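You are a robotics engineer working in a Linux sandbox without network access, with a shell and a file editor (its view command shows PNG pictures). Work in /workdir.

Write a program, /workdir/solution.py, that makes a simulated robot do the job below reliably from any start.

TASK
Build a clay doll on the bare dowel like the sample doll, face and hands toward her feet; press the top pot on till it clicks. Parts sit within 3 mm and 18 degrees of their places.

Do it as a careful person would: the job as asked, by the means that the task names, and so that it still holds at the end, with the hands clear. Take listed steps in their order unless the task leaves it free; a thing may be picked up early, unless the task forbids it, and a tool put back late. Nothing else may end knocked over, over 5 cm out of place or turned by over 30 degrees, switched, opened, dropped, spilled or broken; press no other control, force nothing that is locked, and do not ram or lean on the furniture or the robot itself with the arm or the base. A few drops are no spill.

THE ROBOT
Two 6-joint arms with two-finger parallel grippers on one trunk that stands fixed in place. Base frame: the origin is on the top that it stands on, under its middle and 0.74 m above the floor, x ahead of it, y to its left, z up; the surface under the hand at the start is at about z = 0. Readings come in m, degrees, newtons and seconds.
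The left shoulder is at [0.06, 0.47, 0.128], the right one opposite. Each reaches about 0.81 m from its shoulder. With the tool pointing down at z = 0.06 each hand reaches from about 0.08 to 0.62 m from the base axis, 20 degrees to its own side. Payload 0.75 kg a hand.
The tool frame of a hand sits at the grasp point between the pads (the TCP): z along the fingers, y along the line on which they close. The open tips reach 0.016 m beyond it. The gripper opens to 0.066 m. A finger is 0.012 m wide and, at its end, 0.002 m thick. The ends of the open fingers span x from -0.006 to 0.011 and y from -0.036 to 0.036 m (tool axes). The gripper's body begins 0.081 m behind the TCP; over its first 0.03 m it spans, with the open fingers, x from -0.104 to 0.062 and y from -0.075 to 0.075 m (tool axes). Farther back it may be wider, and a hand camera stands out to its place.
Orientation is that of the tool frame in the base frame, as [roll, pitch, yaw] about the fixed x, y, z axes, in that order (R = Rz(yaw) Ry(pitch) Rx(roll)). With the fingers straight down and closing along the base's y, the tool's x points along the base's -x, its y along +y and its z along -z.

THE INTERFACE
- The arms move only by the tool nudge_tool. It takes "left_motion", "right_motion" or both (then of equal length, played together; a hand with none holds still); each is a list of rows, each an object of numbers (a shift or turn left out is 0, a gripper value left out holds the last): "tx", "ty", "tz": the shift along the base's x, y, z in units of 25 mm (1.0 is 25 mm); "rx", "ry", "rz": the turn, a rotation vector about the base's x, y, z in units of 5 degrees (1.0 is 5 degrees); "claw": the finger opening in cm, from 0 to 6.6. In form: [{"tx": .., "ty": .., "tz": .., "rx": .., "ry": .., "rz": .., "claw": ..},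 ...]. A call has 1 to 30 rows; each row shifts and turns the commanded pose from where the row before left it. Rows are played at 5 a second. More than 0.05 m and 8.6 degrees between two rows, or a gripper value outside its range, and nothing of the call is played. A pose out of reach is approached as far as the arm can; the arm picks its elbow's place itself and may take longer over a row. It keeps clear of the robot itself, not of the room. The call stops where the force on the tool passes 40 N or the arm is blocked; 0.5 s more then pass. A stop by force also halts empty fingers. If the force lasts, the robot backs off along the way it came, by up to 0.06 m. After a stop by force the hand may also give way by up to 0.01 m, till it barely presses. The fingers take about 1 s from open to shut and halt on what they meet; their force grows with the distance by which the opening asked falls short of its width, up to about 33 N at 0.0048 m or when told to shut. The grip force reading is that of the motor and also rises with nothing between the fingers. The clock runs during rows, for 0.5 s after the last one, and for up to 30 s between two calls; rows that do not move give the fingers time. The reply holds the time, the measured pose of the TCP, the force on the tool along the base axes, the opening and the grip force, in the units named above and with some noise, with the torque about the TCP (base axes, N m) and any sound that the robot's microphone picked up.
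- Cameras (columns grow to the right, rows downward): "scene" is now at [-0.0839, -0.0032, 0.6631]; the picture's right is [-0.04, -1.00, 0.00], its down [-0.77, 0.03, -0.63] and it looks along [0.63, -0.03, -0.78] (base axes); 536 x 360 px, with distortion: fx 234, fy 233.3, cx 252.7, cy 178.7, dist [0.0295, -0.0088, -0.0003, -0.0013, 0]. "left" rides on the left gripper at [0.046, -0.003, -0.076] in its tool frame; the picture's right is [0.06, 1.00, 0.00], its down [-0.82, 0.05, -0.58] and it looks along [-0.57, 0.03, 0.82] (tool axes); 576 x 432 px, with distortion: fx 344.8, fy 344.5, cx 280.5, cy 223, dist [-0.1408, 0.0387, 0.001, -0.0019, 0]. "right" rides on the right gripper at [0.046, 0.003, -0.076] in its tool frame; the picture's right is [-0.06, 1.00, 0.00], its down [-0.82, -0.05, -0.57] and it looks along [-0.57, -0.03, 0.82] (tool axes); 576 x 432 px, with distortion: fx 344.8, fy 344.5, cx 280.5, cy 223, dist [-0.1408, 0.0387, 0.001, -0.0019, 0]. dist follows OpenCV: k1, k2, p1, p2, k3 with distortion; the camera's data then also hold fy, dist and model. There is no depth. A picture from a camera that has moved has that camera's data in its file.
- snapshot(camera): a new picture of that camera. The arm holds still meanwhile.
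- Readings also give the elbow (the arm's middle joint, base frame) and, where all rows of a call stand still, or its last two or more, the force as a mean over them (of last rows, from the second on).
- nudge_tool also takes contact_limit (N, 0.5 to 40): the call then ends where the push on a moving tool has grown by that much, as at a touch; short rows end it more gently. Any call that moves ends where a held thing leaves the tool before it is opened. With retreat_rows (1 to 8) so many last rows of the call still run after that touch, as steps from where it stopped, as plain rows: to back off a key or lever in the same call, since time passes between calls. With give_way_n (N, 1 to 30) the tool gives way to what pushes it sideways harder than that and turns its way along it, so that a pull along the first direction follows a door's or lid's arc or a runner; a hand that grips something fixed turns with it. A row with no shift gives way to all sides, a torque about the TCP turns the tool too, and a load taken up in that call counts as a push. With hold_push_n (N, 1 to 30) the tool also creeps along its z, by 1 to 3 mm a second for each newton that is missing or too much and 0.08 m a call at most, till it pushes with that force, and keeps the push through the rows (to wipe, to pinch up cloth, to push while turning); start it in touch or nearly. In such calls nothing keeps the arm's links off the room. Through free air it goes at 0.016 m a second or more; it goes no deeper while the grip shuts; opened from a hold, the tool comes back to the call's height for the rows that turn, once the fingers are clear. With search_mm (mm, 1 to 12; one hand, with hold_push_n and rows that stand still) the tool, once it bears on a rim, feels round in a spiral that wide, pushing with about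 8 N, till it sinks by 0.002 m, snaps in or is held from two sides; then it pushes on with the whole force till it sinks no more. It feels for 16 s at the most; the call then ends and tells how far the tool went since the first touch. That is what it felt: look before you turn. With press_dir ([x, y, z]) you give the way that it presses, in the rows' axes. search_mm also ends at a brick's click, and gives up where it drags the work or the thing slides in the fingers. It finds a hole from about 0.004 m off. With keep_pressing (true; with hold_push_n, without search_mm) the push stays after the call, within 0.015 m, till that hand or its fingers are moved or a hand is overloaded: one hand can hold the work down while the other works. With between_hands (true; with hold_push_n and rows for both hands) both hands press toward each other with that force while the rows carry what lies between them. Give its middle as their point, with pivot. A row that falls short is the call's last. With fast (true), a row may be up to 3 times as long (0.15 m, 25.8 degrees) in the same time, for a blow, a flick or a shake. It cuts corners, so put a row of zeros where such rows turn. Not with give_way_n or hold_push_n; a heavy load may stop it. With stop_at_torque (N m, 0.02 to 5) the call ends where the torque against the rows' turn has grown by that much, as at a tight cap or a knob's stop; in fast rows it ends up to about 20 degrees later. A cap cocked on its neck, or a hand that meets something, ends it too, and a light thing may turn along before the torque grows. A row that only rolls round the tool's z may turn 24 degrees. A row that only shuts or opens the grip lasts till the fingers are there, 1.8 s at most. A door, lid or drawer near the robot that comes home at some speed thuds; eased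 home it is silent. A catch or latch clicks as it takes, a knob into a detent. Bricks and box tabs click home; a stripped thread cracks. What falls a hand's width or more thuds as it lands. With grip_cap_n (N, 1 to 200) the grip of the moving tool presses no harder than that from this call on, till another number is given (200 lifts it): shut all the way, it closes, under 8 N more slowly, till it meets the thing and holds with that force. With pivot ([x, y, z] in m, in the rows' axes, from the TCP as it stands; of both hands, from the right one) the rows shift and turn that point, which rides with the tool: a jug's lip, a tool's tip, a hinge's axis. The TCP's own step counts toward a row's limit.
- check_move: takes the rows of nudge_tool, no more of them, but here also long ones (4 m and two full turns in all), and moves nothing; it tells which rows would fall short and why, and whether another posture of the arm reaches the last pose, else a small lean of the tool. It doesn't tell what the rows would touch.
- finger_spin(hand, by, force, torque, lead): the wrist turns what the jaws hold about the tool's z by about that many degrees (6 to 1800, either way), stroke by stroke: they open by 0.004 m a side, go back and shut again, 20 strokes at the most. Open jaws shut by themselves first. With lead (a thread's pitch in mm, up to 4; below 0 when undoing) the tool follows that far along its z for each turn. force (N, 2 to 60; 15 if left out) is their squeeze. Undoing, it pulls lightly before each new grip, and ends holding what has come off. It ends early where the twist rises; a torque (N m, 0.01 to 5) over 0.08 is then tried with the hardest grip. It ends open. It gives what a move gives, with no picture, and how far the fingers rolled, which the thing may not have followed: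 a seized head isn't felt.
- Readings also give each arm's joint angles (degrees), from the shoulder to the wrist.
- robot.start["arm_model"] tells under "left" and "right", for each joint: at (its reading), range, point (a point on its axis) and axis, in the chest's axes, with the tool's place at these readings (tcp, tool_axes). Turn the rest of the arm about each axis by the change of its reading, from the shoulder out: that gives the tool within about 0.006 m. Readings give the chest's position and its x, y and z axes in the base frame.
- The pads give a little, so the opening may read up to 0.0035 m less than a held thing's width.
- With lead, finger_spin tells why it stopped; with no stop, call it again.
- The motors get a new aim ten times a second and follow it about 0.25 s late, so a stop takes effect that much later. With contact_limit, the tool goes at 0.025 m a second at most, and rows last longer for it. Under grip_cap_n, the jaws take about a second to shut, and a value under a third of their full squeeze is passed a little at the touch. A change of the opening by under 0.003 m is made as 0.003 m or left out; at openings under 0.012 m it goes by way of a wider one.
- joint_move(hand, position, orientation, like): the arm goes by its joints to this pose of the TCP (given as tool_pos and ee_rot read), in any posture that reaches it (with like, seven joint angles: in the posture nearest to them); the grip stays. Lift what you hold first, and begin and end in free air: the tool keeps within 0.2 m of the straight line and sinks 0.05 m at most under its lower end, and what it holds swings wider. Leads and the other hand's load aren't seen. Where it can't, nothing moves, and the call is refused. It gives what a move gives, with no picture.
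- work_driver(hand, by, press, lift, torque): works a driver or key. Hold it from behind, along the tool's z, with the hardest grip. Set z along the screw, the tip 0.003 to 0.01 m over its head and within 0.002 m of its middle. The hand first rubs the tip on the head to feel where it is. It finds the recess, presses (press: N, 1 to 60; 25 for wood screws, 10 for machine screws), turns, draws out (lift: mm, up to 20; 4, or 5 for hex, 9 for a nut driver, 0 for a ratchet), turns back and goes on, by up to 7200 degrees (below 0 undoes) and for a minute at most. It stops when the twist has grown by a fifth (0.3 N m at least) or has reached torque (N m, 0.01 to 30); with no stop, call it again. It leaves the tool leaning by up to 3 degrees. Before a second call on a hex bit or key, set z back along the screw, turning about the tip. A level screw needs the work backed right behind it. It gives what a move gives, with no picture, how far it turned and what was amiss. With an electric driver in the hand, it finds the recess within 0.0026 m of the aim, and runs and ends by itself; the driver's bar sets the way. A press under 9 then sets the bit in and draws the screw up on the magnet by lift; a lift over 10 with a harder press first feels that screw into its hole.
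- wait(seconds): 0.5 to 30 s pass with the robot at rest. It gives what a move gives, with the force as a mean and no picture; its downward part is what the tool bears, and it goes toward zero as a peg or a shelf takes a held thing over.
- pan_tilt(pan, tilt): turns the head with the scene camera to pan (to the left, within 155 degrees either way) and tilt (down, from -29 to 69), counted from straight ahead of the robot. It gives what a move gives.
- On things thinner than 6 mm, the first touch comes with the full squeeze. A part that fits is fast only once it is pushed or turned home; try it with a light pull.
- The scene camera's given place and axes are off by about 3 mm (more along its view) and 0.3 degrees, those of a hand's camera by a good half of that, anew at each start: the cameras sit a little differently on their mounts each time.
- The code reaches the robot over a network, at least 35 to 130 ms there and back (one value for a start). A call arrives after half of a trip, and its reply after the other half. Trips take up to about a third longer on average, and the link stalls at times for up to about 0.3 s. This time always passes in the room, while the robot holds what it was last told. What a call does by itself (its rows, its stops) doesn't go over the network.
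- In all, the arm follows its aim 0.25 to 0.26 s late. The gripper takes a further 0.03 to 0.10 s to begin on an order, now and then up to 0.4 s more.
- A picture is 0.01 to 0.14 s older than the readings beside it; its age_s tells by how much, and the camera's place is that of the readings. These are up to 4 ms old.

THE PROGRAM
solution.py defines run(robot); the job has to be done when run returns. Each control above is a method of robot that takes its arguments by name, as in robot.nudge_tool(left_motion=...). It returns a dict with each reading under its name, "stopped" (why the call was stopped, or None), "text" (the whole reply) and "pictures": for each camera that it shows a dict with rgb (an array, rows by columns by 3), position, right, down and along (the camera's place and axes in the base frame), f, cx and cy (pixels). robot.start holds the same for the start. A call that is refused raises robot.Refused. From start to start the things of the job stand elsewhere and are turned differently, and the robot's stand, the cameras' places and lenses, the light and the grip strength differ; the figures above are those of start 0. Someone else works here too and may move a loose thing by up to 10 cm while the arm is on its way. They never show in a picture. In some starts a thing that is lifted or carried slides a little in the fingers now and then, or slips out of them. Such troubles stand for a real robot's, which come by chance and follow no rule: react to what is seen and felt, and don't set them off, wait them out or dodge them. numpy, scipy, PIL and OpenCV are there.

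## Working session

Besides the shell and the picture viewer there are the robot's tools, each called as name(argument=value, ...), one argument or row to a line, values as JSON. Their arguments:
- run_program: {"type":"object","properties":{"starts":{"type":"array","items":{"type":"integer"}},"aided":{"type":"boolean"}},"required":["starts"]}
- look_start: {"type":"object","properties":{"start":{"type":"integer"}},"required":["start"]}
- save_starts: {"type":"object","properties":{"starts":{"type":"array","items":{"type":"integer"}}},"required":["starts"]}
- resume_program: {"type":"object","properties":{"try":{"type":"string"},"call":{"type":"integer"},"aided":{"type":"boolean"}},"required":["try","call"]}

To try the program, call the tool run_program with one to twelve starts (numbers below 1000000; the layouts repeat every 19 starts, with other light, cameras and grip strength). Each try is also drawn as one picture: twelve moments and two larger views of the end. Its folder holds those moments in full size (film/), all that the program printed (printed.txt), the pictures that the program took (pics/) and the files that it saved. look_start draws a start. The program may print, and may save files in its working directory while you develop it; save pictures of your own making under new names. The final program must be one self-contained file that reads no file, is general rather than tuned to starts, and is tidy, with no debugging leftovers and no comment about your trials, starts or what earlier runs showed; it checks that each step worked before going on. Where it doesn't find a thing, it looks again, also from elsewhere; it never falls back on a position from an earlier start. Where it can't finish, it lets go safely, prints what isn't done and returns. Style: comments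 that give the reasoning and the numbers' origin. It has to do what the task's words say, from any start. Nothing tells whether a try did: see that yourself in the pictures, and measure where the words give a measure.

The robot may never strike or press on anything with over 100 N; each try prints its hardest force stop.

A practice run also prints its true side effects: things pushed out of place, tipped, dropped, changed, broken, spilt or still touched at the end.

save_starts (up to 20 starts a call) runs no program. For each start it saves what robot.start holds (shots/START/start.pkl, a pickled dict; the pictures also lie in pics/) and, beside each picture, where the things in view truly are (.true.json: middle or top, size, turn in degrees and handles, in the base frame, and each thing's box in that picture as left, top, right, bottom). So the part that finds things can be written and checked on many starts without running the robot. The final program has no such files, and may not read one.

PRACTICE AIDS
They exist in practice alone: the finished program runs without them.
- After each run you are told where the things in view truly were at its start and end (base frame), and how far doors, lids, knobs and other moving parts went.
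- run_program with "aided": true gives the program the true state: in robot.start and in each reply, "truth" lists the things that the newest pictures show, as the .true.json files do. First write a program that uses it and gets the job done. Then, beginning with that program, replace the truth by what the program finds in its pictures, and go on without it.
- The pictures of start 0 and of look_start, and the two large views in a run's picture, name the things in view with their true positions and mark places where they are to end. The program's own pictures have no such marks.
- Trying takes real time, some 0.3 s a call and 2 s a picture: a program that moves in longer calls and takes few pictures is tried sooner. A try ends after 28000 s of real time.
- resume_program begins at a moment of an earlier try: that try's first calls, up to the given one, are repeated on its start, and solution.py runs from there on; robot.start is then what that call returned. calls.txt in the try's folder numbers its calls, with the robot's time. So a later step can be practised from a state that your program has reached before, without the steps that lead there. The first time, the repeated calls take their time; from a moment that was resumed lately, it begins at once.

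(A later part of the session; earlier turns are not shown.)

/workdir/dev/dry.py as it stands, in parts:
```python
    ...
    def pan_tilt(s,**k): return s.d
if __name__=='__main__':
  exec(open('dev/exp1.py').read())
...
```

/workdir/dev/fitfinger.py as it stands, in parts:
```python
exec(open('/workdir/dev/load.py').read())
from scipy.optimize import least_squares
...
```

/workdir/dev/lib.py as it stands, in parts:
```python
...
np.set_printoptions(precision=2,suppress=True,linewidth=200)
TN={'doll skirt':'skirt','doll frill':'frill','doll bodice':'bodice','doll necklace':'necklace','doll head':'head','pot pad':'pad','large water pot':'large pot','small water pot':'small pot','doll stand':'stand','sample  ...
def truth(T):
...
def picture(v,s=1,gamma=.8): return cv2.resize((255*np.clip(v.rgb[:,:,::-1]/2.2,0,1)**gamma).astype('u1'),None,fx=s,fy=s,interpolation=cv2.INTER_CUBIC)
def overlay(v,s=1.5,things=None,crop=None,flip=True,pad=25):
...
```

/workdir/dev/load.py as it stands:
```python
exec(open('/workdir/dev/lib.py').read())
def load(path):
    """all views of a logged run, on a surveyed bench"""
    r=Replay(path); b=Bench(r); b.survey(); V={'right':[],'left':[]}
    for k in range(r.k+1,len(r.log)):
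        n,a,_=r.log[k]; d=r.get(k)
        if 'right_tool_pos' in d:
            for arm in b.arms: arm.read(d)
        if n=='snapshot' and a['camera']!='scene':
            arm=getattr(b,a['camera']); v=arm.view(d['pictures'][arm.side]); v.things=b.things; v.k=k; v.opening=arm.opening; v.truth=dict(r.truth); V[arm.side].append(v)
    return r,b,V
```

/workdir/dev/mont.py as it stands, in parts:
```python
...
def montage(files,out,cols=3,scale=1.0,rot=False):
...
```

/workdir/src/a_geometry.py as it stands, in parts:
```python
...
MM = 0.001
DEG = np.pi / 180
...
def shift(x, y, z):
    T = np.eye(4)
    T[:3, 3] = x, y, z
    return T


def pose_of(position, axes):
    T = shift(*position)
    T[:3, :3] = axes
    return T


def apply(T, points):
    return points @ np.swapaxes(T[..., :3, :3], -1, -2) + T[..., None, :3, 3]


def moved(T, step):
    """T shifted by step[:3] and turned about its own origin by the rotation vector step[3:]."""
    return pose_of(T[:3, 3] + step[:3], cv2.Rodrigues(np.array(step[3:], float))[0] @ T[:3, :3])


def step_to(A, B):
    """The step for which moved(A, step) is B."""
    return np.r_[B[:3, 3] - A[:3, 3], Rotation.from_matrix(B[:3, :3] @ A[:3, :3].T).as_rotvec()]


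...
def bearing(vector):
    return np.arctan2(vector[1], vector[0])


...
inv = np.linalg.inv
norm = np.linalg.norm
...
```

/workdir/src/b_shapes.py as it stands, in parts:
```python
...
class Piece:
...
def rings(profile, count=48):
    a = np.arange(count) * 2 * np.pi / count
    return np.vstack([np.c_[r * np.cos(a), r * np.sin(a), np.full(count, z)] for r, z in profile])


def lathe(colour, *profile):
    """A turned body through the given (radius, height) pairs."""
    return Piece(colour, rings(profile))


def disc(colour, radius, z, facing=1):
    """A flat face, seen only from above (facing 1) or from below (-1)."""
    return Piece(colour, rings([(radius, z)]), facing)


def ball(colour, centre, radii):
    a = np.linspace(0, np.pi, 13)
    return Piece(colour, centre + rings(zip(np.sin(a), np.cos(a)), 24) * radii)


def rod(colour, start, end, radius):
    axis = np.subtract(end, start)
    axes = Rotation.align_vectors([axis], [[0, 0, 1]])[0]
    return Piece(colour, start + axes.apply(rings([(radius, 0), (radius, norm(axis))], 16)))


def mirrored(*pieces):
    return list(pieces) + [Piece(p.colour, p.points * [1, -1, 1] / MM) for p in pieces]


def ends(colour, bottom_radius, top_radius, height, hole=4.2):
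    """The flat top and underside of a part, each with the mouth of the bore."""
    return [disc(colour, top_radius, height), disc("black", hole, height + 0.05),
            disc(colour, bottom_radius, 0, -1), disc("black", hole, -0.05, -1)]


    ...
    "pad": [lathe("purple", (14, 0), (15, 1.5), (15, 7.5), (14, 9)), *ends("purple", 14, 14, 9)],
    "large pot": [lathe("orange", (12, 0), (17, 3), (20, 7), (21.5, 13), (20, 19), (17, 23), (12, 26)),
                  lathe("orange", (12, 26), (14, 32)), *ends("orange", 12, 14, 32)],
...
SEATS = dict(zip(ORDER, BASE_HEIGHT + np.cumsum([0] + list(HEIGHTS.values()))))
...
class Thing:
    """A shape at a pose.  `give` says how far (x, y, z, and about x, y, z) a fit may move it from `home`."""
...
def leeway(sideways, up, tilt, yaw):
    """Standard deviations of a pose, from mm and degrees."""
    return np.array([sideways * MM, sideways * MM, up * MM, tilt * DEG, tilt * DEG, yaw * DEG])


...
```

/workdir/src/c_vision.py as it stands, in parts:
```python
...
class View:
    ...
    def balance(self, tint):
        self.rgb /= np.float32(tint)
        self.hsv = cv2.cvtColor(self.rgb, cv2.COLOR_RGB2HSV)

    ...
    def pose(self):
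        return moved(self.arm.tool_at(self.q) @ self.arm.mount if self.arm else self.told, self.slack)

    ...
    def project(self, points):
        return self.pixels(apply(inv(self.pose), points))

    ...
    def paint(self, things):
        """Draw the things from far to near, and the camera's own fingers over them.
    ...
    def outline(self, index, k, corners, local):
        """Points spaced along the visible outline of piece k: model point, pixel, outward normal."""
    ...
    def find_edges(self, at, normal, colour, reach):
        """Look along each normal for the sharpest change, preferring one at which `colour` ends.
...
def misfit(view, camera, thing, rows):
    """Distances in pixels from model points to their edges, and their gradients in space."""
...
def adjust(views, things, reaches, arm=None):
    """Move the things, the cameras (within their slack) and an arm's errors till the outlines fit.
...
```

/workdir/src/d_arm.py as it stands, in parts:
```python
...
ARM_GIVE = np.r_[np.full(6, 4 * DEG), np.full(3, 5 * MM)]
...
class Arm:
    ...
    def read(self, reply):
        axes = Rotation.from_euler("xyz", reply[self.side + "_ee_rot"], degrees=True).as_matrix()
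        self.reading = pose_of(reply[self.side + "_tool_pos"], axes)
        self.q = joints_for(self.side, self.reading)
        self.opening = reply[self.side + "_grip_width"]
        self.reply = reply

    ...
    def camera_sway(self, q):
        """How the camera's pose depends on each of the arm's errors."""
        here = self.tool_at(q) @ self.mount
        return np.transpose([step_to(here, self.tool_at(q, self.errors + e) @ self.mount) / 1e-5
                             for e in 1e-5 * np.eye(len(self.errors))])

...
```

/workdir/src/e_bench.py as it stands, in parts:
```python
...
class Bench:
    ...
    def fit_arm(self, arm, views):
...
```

View /tmp/a.png

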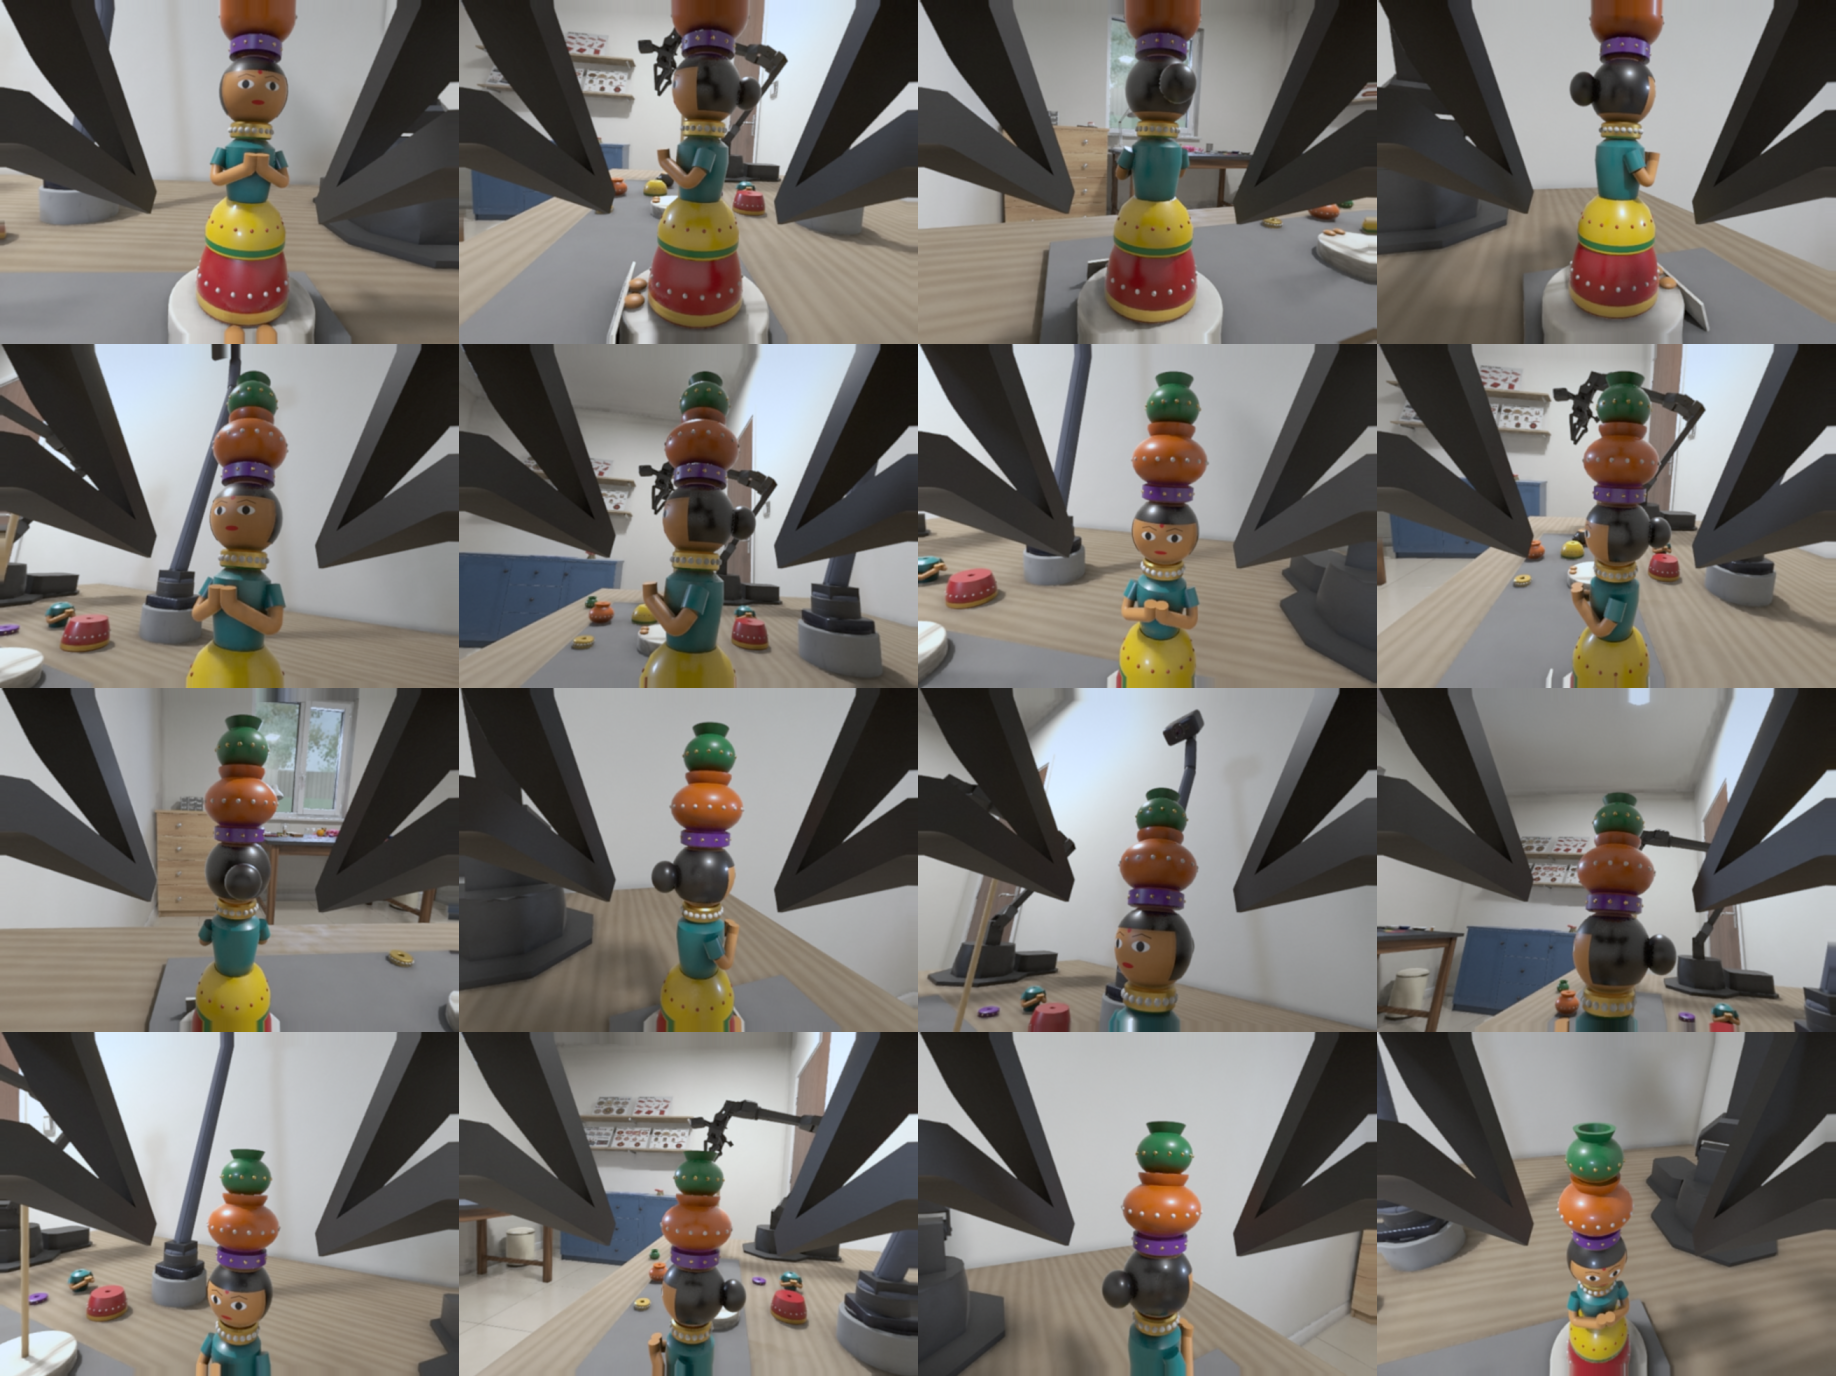

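```bash
cd /workdir && cat > /tmp/t1.py <<'E'
exec(open('/workdir/dev/load.py').read())
r,b,V=load('012_start3')
for arm in (b.left,):
    W=V[arm.side][:7]
    sh=b.fit_arm(arm,W)
    for v in V[arm.side][len(W):]: v.balance(arm.tint)
L=V['left']
for v in L: v.things=[b.board,b.sample]
for v in L[7:]: v.give=leeway(1,1,.3,.3)
adjust(L,[b.sample],(12,8,5,3,2,2),b.left)
print(b.left.errors[:6]/DEG,b.left.errors[6:]/MM, b.sample.pose[:3,3],bearing(b.sample.pose[:,0])/DEG)
print(np.sqrt(np.mean([(v.slack/np.repeat([MM,DEG],3))**2 for v in L[7:]],0)))
def rect(v,T,z0,z1,w=36,s=7):
    c=inv(T)@v.pose; az=bearing(c[:3,3]); u=np.array([-np.sin(az),np.cos(az),0])
    a=np.arange(-w*s,w*s)/s; z=np.arange(z1*s,z0*s,-1)/s
    P=(a[None,:,None]*u+z[:,None,None]*np.array([0,0,1.]))*MM
    uv=v.project(apply(T,P)).astype('f4'); im=cv2.remap(picture(v),uv[...,0],uv[...,1],cv2.INTER_CUBIC)
    for k in range(-w//5*5+5,w,5):
        for zz in range(z0//5*5+5,z1,5): cv2.circle(im,((k+w)*s,(z1-zz)*s),2 if k%10==0 and zz%10==0 else 1,(255,0,255),-1)
    for zz in range(z0//10*10+10,z1,10): cv2.putText(im,str(zz),(0,(z1-zz)*s+4),0,.45,(255,0,0),1)
    cv2.putText(im,'az %.0f camz %.0f d %.0f'%(az/DEG,c[2,3]/MM,np.hypot(*c[:2,3])/MM),(200,14),0,.5,(255,0,0),1)
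    return im
K={v.k:v for v in L}
montage([rect(K[k],b.sample.pose,70,170) for k in (23,25,29,36,38,42)],'/tmp/a.png',3)
montage([rect(K[k],b.sample.pose,140,230) for k in (49,51,54)]+[rect(K[k],b.sample.pose,0,90,36) for k in (23,25,27)],'/tmp/b.png',3)
E
rm -f /tmp/a.png; python3 /tmp/t1.py
```

```text
[-1.53 -0.27  0.2   1.01 -5.84  1.78] [3.13 0.18 0.68] [0.25 0.21 0.01] -1.2923360219276983
[0.56 0.45 0.52 0.16 0.17 0.08]
```

View /tmp/a.png

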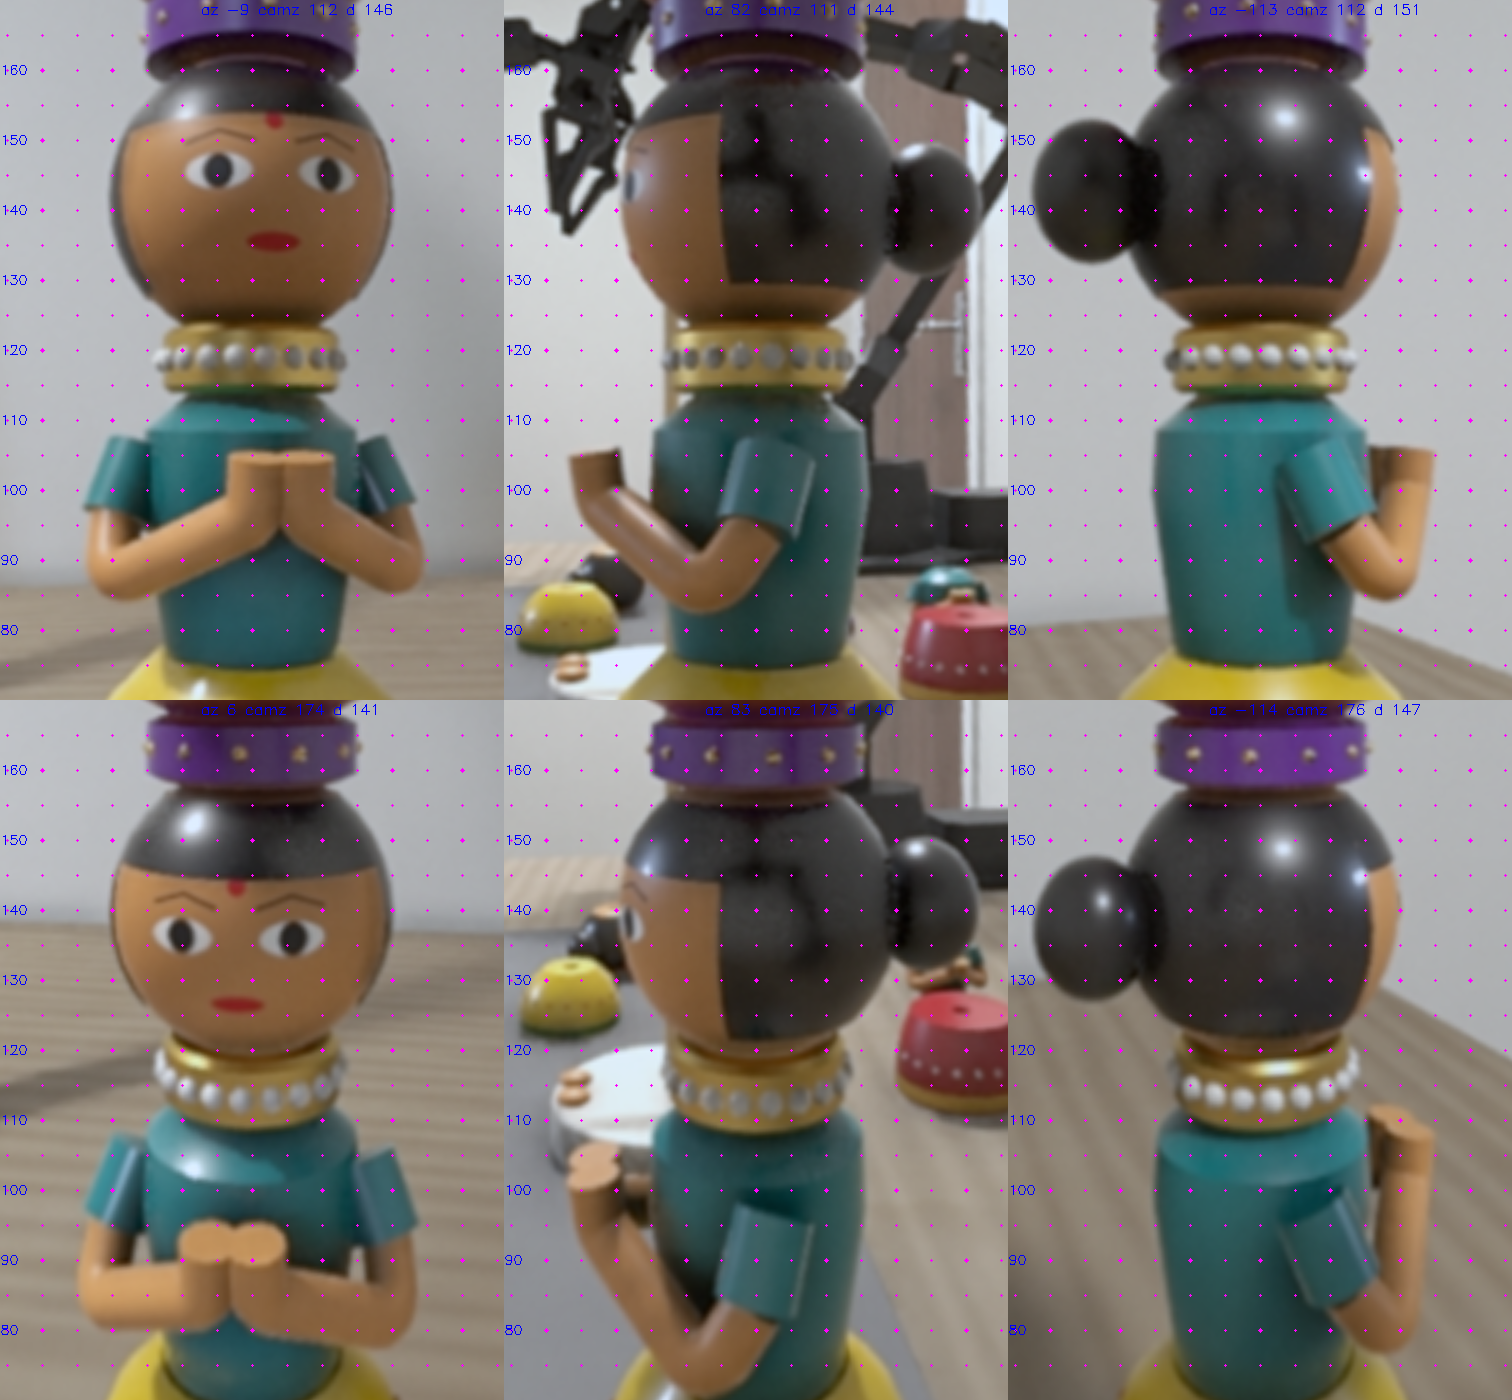

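View /tmp/b.png

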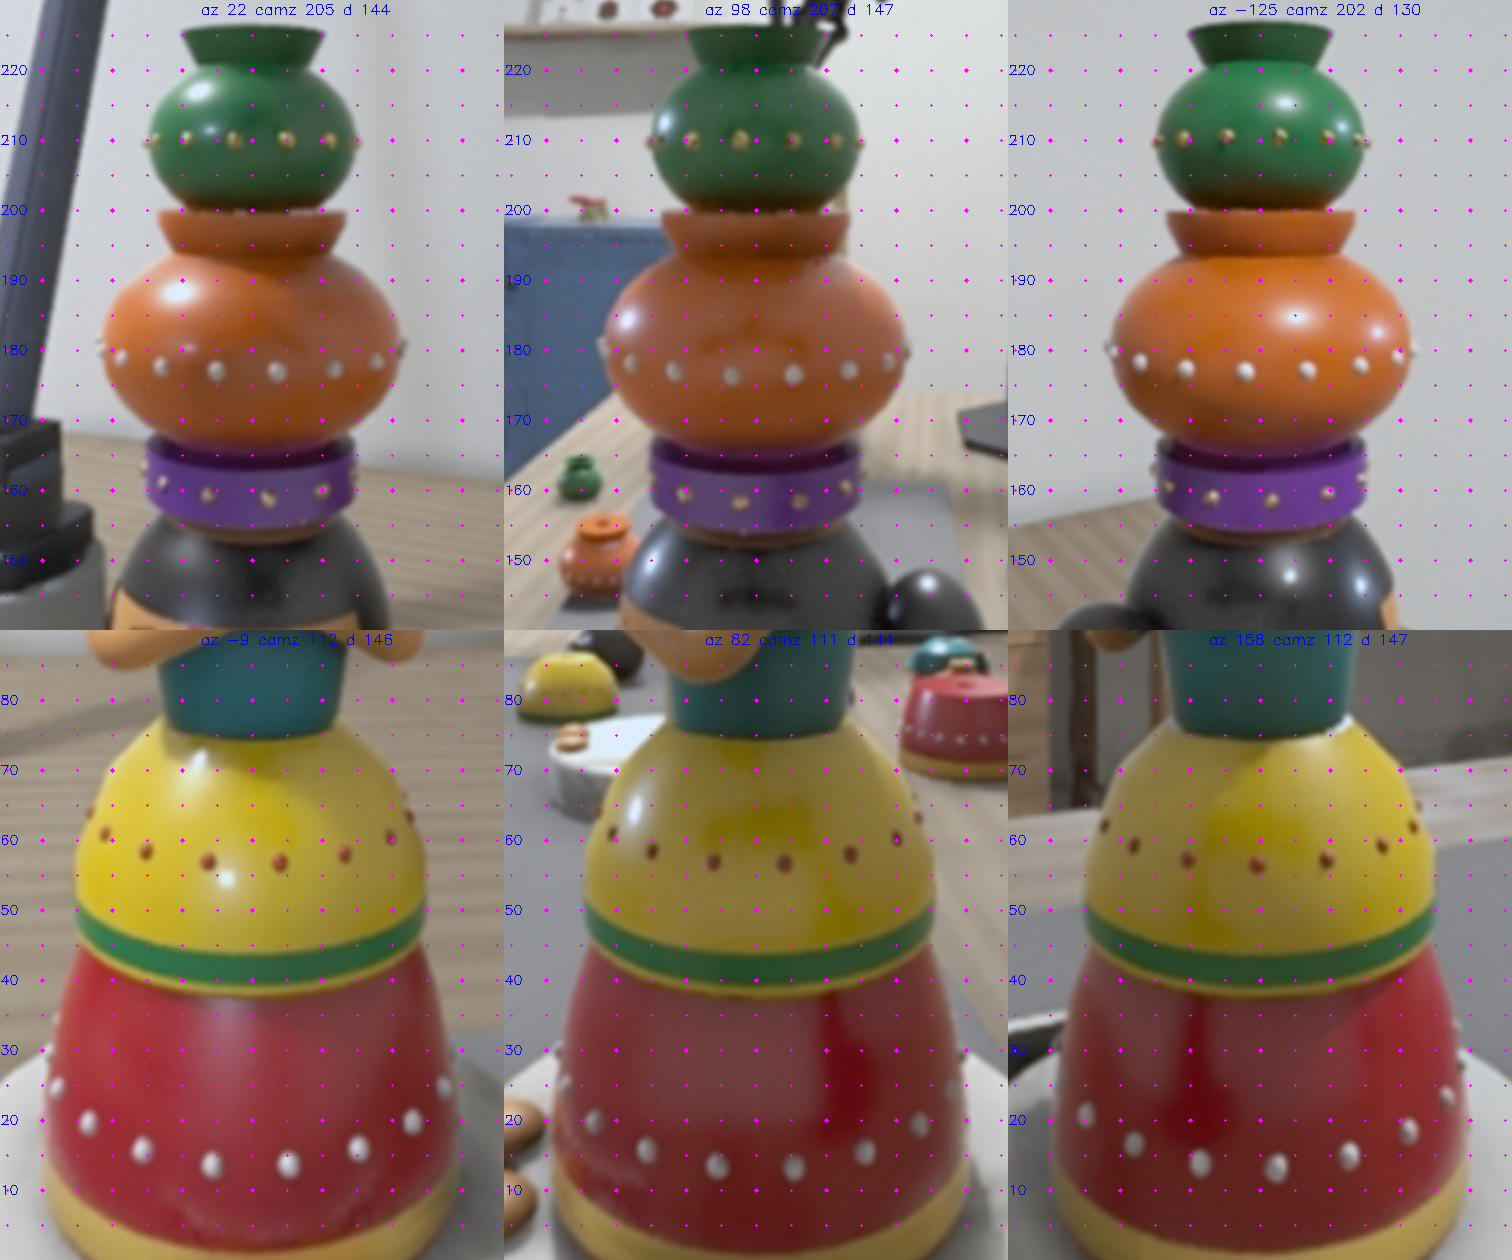

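```bash
cd /workdir && cat > dev/shapes_tpl.py <<'E'
def bulge(radius, middle, half_height, bottom, top):
    """Profile of a spheroid between two heights."""
    return [(radius * np.sqrt(1 - ((z - middle) / half_height) ** 2), z) for z in np.linspace(bottom, top, 11)]


def band(colour, half_angle, profile):
    a = np.linspace(-half_angle, half_angle, 15) * DEG
    return Piece(colour, [(r * np.cos(t), r * np.sin(t), z) for r, z in profile for t in a])


SHAPES = {
    "skirt": [lathe("red", ({sk1=28.5}, {skh=5}), ({sk2=27.8}, 12), ({sk3=26}, 22), ({sk4=22.5}, 34)),
              lathe("gold", ({sk0=28.5}, 0), ({sk1}, {skh})), *ends("red", {sk0}, {sk4}, 34, {hole=4.2})],
    "frill": [lathe("yellow", ({fr1=24}, {frh2=4.5}), ({fr2=23}, 11), ({fr3=20.5}, 18), ({fr4=16.5}, 24), ({fr5=12.5}, 28)),
              lathe("green", ({fr0=24}, {frh1=1}), ({fr1}, {frh2})), *ends("yellow", {fr0}, {fr5}, 28, {hole})],
    "bodice": [lathe("teal", ({bo0=12.5}, 0), ({bo1=14}, 10), ({bo2=15.2}, 22), ({bo3=15}, {boh=31}), ({bo4=9.5}, 36)),
               *mirrored(rod("teal", ({s0x=0}, {s0y=16}, {s0z=28}), ({s1x=4}, {s1y=19}, {s1z=19}), {sr=5}),
                         rod("tan", ({s1x}, {s1y}, {s1z}), ({ex=9}, {ey=19.5}, {ez=12}), {ar=3.6}),
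                         ball("tan", ({ex}, {ey}, {ez}), ({ar}, {ar}, {ar})),
                         rod("tan", ({ex}, {ey}, {ez}), ({hx=22}, {hy=3.4}, {hz=22}), {ar}),
                         rod("tan", ({hx}, {hy}, {hz}), ({hx}, {hy}, {hz2=28}), {ar})),
               *ends("teal", {bo0}, {bo4}, 36, {hole})],
    "necklace": [lathe("gold", ({ne=12.2}, 0), ({ne}, 9)), *ends("gold", {ne}, {ne}, 9, {hole})],
    "head": [lathe("black", *bulge({he=19.7}, {hem=18}, {heh=20.5}, {hec=4}, 36)),
             lathe("tan", *bulge({he}, {hem}, {heh}, 0, {hec})),
             ball("black", ({bux=-24.5}, 0, {buz=18}), ({bua=7.5}, {bub=9}, {buc=9})),
             band("tan", {fa=68}, bulge({he}, {hem}, {heh}, {hec}, {fah=27})),
             *ends("tan", {he0=9.5}, {he1=9.5}, 36, {hole})],
    "pad": [lathe("purple", ({pa=15}, 0), ({pa}, 9)), *ends("purple", {pa}, {pa}, 9, {hole})],
    "large pot": [lathe("orange", *bulge({lp=21.3}, {lpm=12.5}, {lph=15.5}, 0, {lpn=26})),
                  lathe("orange", ({lp1=11}, {lpn}), ({lp2=13.5}, 32)), *ends("orange", {lp0=12}, {lp2}, 32, {hole})],
    "small pot": [lathe("green", *bulge({sp=15}, {spm=10.5}, {sph=12.7}, 0, {spn=21})),
                  lathe("green", ({sp1=8}, {spn}), ({sp2=10.3}, {spt=26})), disc("green", {sp2}, {spt}),
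                  disc("green", {sp0=8.4}, 0, -1), disc("black", 4, -0.05, -1)],
}
BASE = [lathe("white", ({ba=45}, 0), ({ba}, 16)), disc("white", {ba}, 16),
        *mirrored(ball("tan", ({ftx=36}, {fty=6.5}, {ftz=18}), ({fta=6}, {ftb=4.5}, {ftc=2.5})))]
SHAPES["stand"] = BASE + [Piece("wood", rings([({dr=3}, z) for z in np.linspace(16, {dt=212}, 12)] + [({dr2=2}, {dt} + 1)], 24))]
SHAPES["sample"] = BASE + [Piece(p.colour, (p.points + [0, 0, SEATS[name]]) / MM)
                           for name in ORDER for p in SHAPES[name] if p.facing is None]
E
cat > dev/fitshape.py <<'E'
exec(open('/workdir/dev/load.py').read())
import re
TPL=open('/workdir/dev/shapes_tpl.py').read()
P0={m[0]:float(m[1]) for m in re.findall(r'\{(\w+)=([-\d.]+)\}',TPL)}; NAMES=list(P0)
def text(p,fmt='%r'): return re.sub(r'\{(\w+)(=[-\d.]+)?\}',lambda m:fmt%float(p[NAMES.index(m[1])]),TPL)
def build(p):
    g=dict(globals()); exec(text(p),g); return g['SHAPES']
def fit(views,things,p,reaches,arms,extra=None):
    column={k:6*i for i,k in enumerate(things+views)}; n0=6*len(column); ac={a:n0+len(ARM_GIVE)*i for i,a in enumerate(arms)}; n1=n0+len(ARM_GIVE)*len(arms)
    give=np.concatenate([k.give for k in column]+[ARM_GIVE]*len(arms)+[[8 if n=='fa' else 1.5 for n in NAMES]]); p0=np.array(list(P0.values()))
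    for reach in reaches:
        S=build(p); D=[build(p+1e-3*e) for e in np.eye(len(p))]
        dP={(n,i):np.stack([(d[n][i].points-pc.points)/1e-3 for d in D],-1) for n in S for i,pc in enumerate(S[n])}
        for v in views:
            for t in v.things:
                if t.name in S: t.pieces=S[t.name]
        rows=[]
        for v in views:
            index,drawn=v.paint(v.things); cam=v.pose
            for k,(t,pc,c,l) in enumerate(drawn):
                if t not in things or t.name not in S: continue
                i=t.pieces.index(pc); hull=[int(np.argmin(norm(pc.points-x,axis=1))) for x in c]
                big=np.c_[c,dP[t.name,i][hull].reshape(len(c),-1)]
                pts,at,nrm=v.outline(index,k,big,l)
                if not len(pts): continue
                off,w=v.find_edges(at,nrm,pc.colour,reach)
                R=np.c_[pts[:,:3],nrm,-(((at-v.middle)*nrm).sum(1)+off)/v.f,w]
                rows.append((v,t,R,pts[:,3:].reshape(len(pts),3,-1),(t.name,i)))
        state=np.concatenate([step_to(t.home,t.pose) for t in things]+[v.slack for v in views]+[a.errors for a in arms]+[p-p0])
        H=np.diag(give**-2.); g=state/give**2; E={}; sway={v:v.arm.camera_sway(v.q) for v in views}
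        for v,t,R,dp,key in rows:
            cam=v.pose; e,gr,pts=misfit(v,cam,t,R); bc=-np.c_[gr,np.cross(pts-cam[:3,3],gr)]
            J=np.c_[gr,np.cross(pts-t.pose[:3,3],gr),bc,bc@sway[v],np.einsum('ni,nip->np',gr@t.pose[:3,:3],dp)]
            u=np.r_[column[t]:column[t]+6,column[v]:column[v]+6,ac[v.arm]:ac[v.arm]+len(ARM_GIVE),n1:len(give)]
            w=R[:,6]/(1+(e/max(reach/3,.6))**2)*min(1,15/len(R))/.25
            H[np.ix_(u,u)]+=J.T@(J*w[:,None]); g[u]+=J.T@(w*e); E.setdefault(key,[]).append(e[R[:,6]>.2])
        st=-np.linalg.solve(H,g)
        for t in things: t.pose=moved(t.pose,st[column[t]:][:6])
        for v in views: v.slack=v.slack+st[column[v]:][:6]
        for a in arms: a.errors=a.errors+st[ac[a]:][:len(ARM_GIVE)]
        p=p+st[n1:]
    return p,E
if __name__=='__main__':
    r,b,V=load('012_start3')
    b.fit_arm(b.right,V['right'][:8]); 
    keep={t:t.pose for t in b.things}
    b.fit_arm(b.left,V['left'][:7])
    for a in b.arms:
        for v in V[a.side][(8 if a is b.right else 7):]: v.balance(a.tint)
    for t in keep:
        if t is not b.sample: t.pose=keep[t]
    L=V['left']
    for v in L: v.things=[b.board,b.sample]
    for v in L[7:]: v.give=leeway(1,1,.3,.3)
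    adjust(L,[b.sample],(12,8,5,3,2,2),b.left)
    R=V['right']; T0=truth(R[0].truth.values()); T1=truth(R[-1].truth.values())
    for n in ORDER: b.parts[n].pose=b.parts[n].home=pose_of(b.parts[n].pose[:3,3] if n not in('head','bodice') else T0[n].pose[:3,3]+b.stand.pose[:3,3]-T0['stand'].pose[:3,3],T0[n].pose[:3,:3]); b.parts[n].give=leeway(10,.3,.3,10)
    print([ (v.k,np.round(v.truth['large water pot']['centre'][0],3)) for v in R][::4])
    lp2=Thing('large pot',shift(*(T1['large pot'].pose[:3,3]+b.stand.pose[:3,3]-T0['stand'].pose[:3,3])),leeway(10,.3,.3,10))
    for v in R:
        v.give=leeway(.7,.7,.2,.2); v.things=[t for t in b.things if t is not b.sample]
        if abs(v.truth['large water pot']['centre'][0]-0.307)<.005: v.things=[lp2 if t.name=='large pot' else t for t in v.things]
    things=[b.stand,lp2]+list(b.parts.values())
    adjust(R,things,(14,10,7,5,3),b.right)
    p=np.array(list(P0.values()))
    p,E=fit(L+R,things+[b.sample],p,(4,4,3,3,2,2,2,2),b.arms)
    print(' '.join('%s=%.1f'%x for x in zip(NAMES,p)))
    print(' '.join('%s%d:%d/%.2f'%(k[0][:3],k[1],len(np.concatenate(e)),np.median(np.abs(np.concatenate(e)))) for k,e in sorted(E.items()) if len(np.concatenate(e))))
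    for W in (L,R): print(np.sqrt(np.mean([(v.slack/np.repeat([MM,DEG],3))**2 for v in W],0)))
    open('/tmp/shapes_fit.py','w').write(text(np.round(p,1),'%g'))
    for a in b.arms: a.robot=None
    b.robot=None; pickle.dump((b,V,things),open('/tmp/fit.pkl','wb'))
    ims=[]
    for n in ORDER+['stand']:
        W=sorted(R,key=lambda v:norm(v.pose[:3,3]-[t for t in v.things if t.name==n][0].centre))
        got=[i for i in (overlay(v,3,crop=n,pad=8) for v in W[:12]) if i is not None and min(i.shape[:2])>120][:8 if n in('head','bodice') else 4:2 if n not in ('head','bodice') else 1]
        ims+=[cv2.resize(i,None,fx=300/max(i.shape[:2]),fy=300/max(i.shape[:2]),interpolation=cv2.INTER_AREA) for i in got]
    montage(ims,'/tmp/a.png',6)
E
rm -f /tmp/a.png; time python3 dev/fitshape.py
```

```text
[(92, np.float64(0.355)), (100, np.float64(0.355)), (108, np.float64(0.355)), (120, np.float64(0.355)), (131, np.float64(0.355)), (143, np.float64(0.307)), (155, np.float64(0.307)), (164, np.float64(0.307)), (175, np.float64(0.307)), (185, np.float64(0.307)), (194, np.float64(0.307)), (204, np.float64(0.307)), (216, np.float64(0.307)), (226, np.float64(0.307)), (235, np.float64(0.307)), (244, np.float64(0.307)), (252, np.float64(0.307))]
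sk1=28.6 skh=7.7 sk2=28.1 sk3=26.7 sk4=23.0 sk0=27.0 hole=3.4 fr1=24.6 frh2=6.1 fr2=23.9 fr3=21.6 fr4=16.7 fr5=13.3 fr0=24.6 frh1=2.3 bo0=11.7 bo1=13.5 bo2=15.1 bo3=15.1 boh=31.0 bo4=9.5 s0x=-0.0 s0y=15.6 s0z=28.5 s1x=2.9 s1y=19.1 s1z=19.2 sr=4.7 ex=9.2 ey=19.2 ez=12.1 ar=3.6 hx=22.5 hy=2.8 hz=21.5 hz2=28.5 ne=11.6 he=19.8 hem=18.4 heh=20.2 hec=4.9 bux=-24.4 buz=17.8 bua=7.7 bub=9.0 buc=9.2 fa=68.0 fah=25.8 he0=9.5 he1=12.4 pa=14.7 lp=21.2 lpm=13.3 lph=14.9 lpn=26.1 lp1=11.3 lp2=13.8 lp0=12.0 sp=14.7 spm=10.0 sph=11.9 spn=20.2 sp1=7.7 sp2=10.5 spt=25.1 sp0=8.4 ba=44.8 ftx=36.4 fty=7.8 ftz=18.4 fta=6.2 ftb=5.8 ftc=2.9 dr=2.9 dt=212.6 dr2=2.1
bod0:1077/0.33 bod1:338/0.39 bod2:105/0.56 bod3:10/1.39 bod4:258/0.55 bod5:256/0.55 bod6:637/0.49 bod7:295/0.54 bod8:63/1.07 bod9:517/0.41 bod10:307/0.58 bod11:351/0.50 bod12:337/0.57 fri0:1382/0.32 fri1:610/0.20 fri2:1021/0.60 fri3:409/0.63 hea0:951/0.63 hea1:146/0.55 hea2:887/0.64 hea3:260/0.68 hea4:870/0.74 hea5:269/0.30 lar0:829/0.64 lar1:244/0.34 lar2:810/0.35 lar3:257/0.75 nec0:408/0.50 nec1:648/0.56 nec2:205/0.76 pad0:658/1.04 pad1:1434/0.58 pad2:395/0.36 sam0:104/0.18 sam1:367/0.51 sam2:85/0.74 sam3:33/0.42 sam4:352/0.34 sam5:160/0.77 sam6:633/0.45 sam7:243/0.25 sam8:637/0.49 sam9:392/0.50 sam10:175/0.66 sam11:38/1.10 sam12:329/0.44 sam13:201/0.60 sam14:291/0.42 sam15:93/0.53 sam16:16/1.38 sam17:232/0.52 sam18:181/0.61 sam19:716/1.05 sam20:924/0.55 sam21:317/0.40 sam22:749/0.42 sam23:461/0.68 sam24:1001/0.53 sam25:1413/0.58 sam26:962/0.41 sam27:1262/0.46 sam28:990/0.28 ski0:934/0.34 ski1:444/1.05 ski2:1044/0.34 ski3:185/0.62 sma0:529/0.34 sma1:154/0.36 sma2:445/0.28 sta0:682/0.58 sta1:1352/0.39 sta2:347/0.36 sta3:47/1.37 sta4:1225/0.31
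[0.46 0.58 0.51 0.23 0.25 0.17]
[0.44 0.41 0.48 0.14 0.2  0.13]
real	0m50.396s
user	0m45.256s
sys	0m3.006s
```

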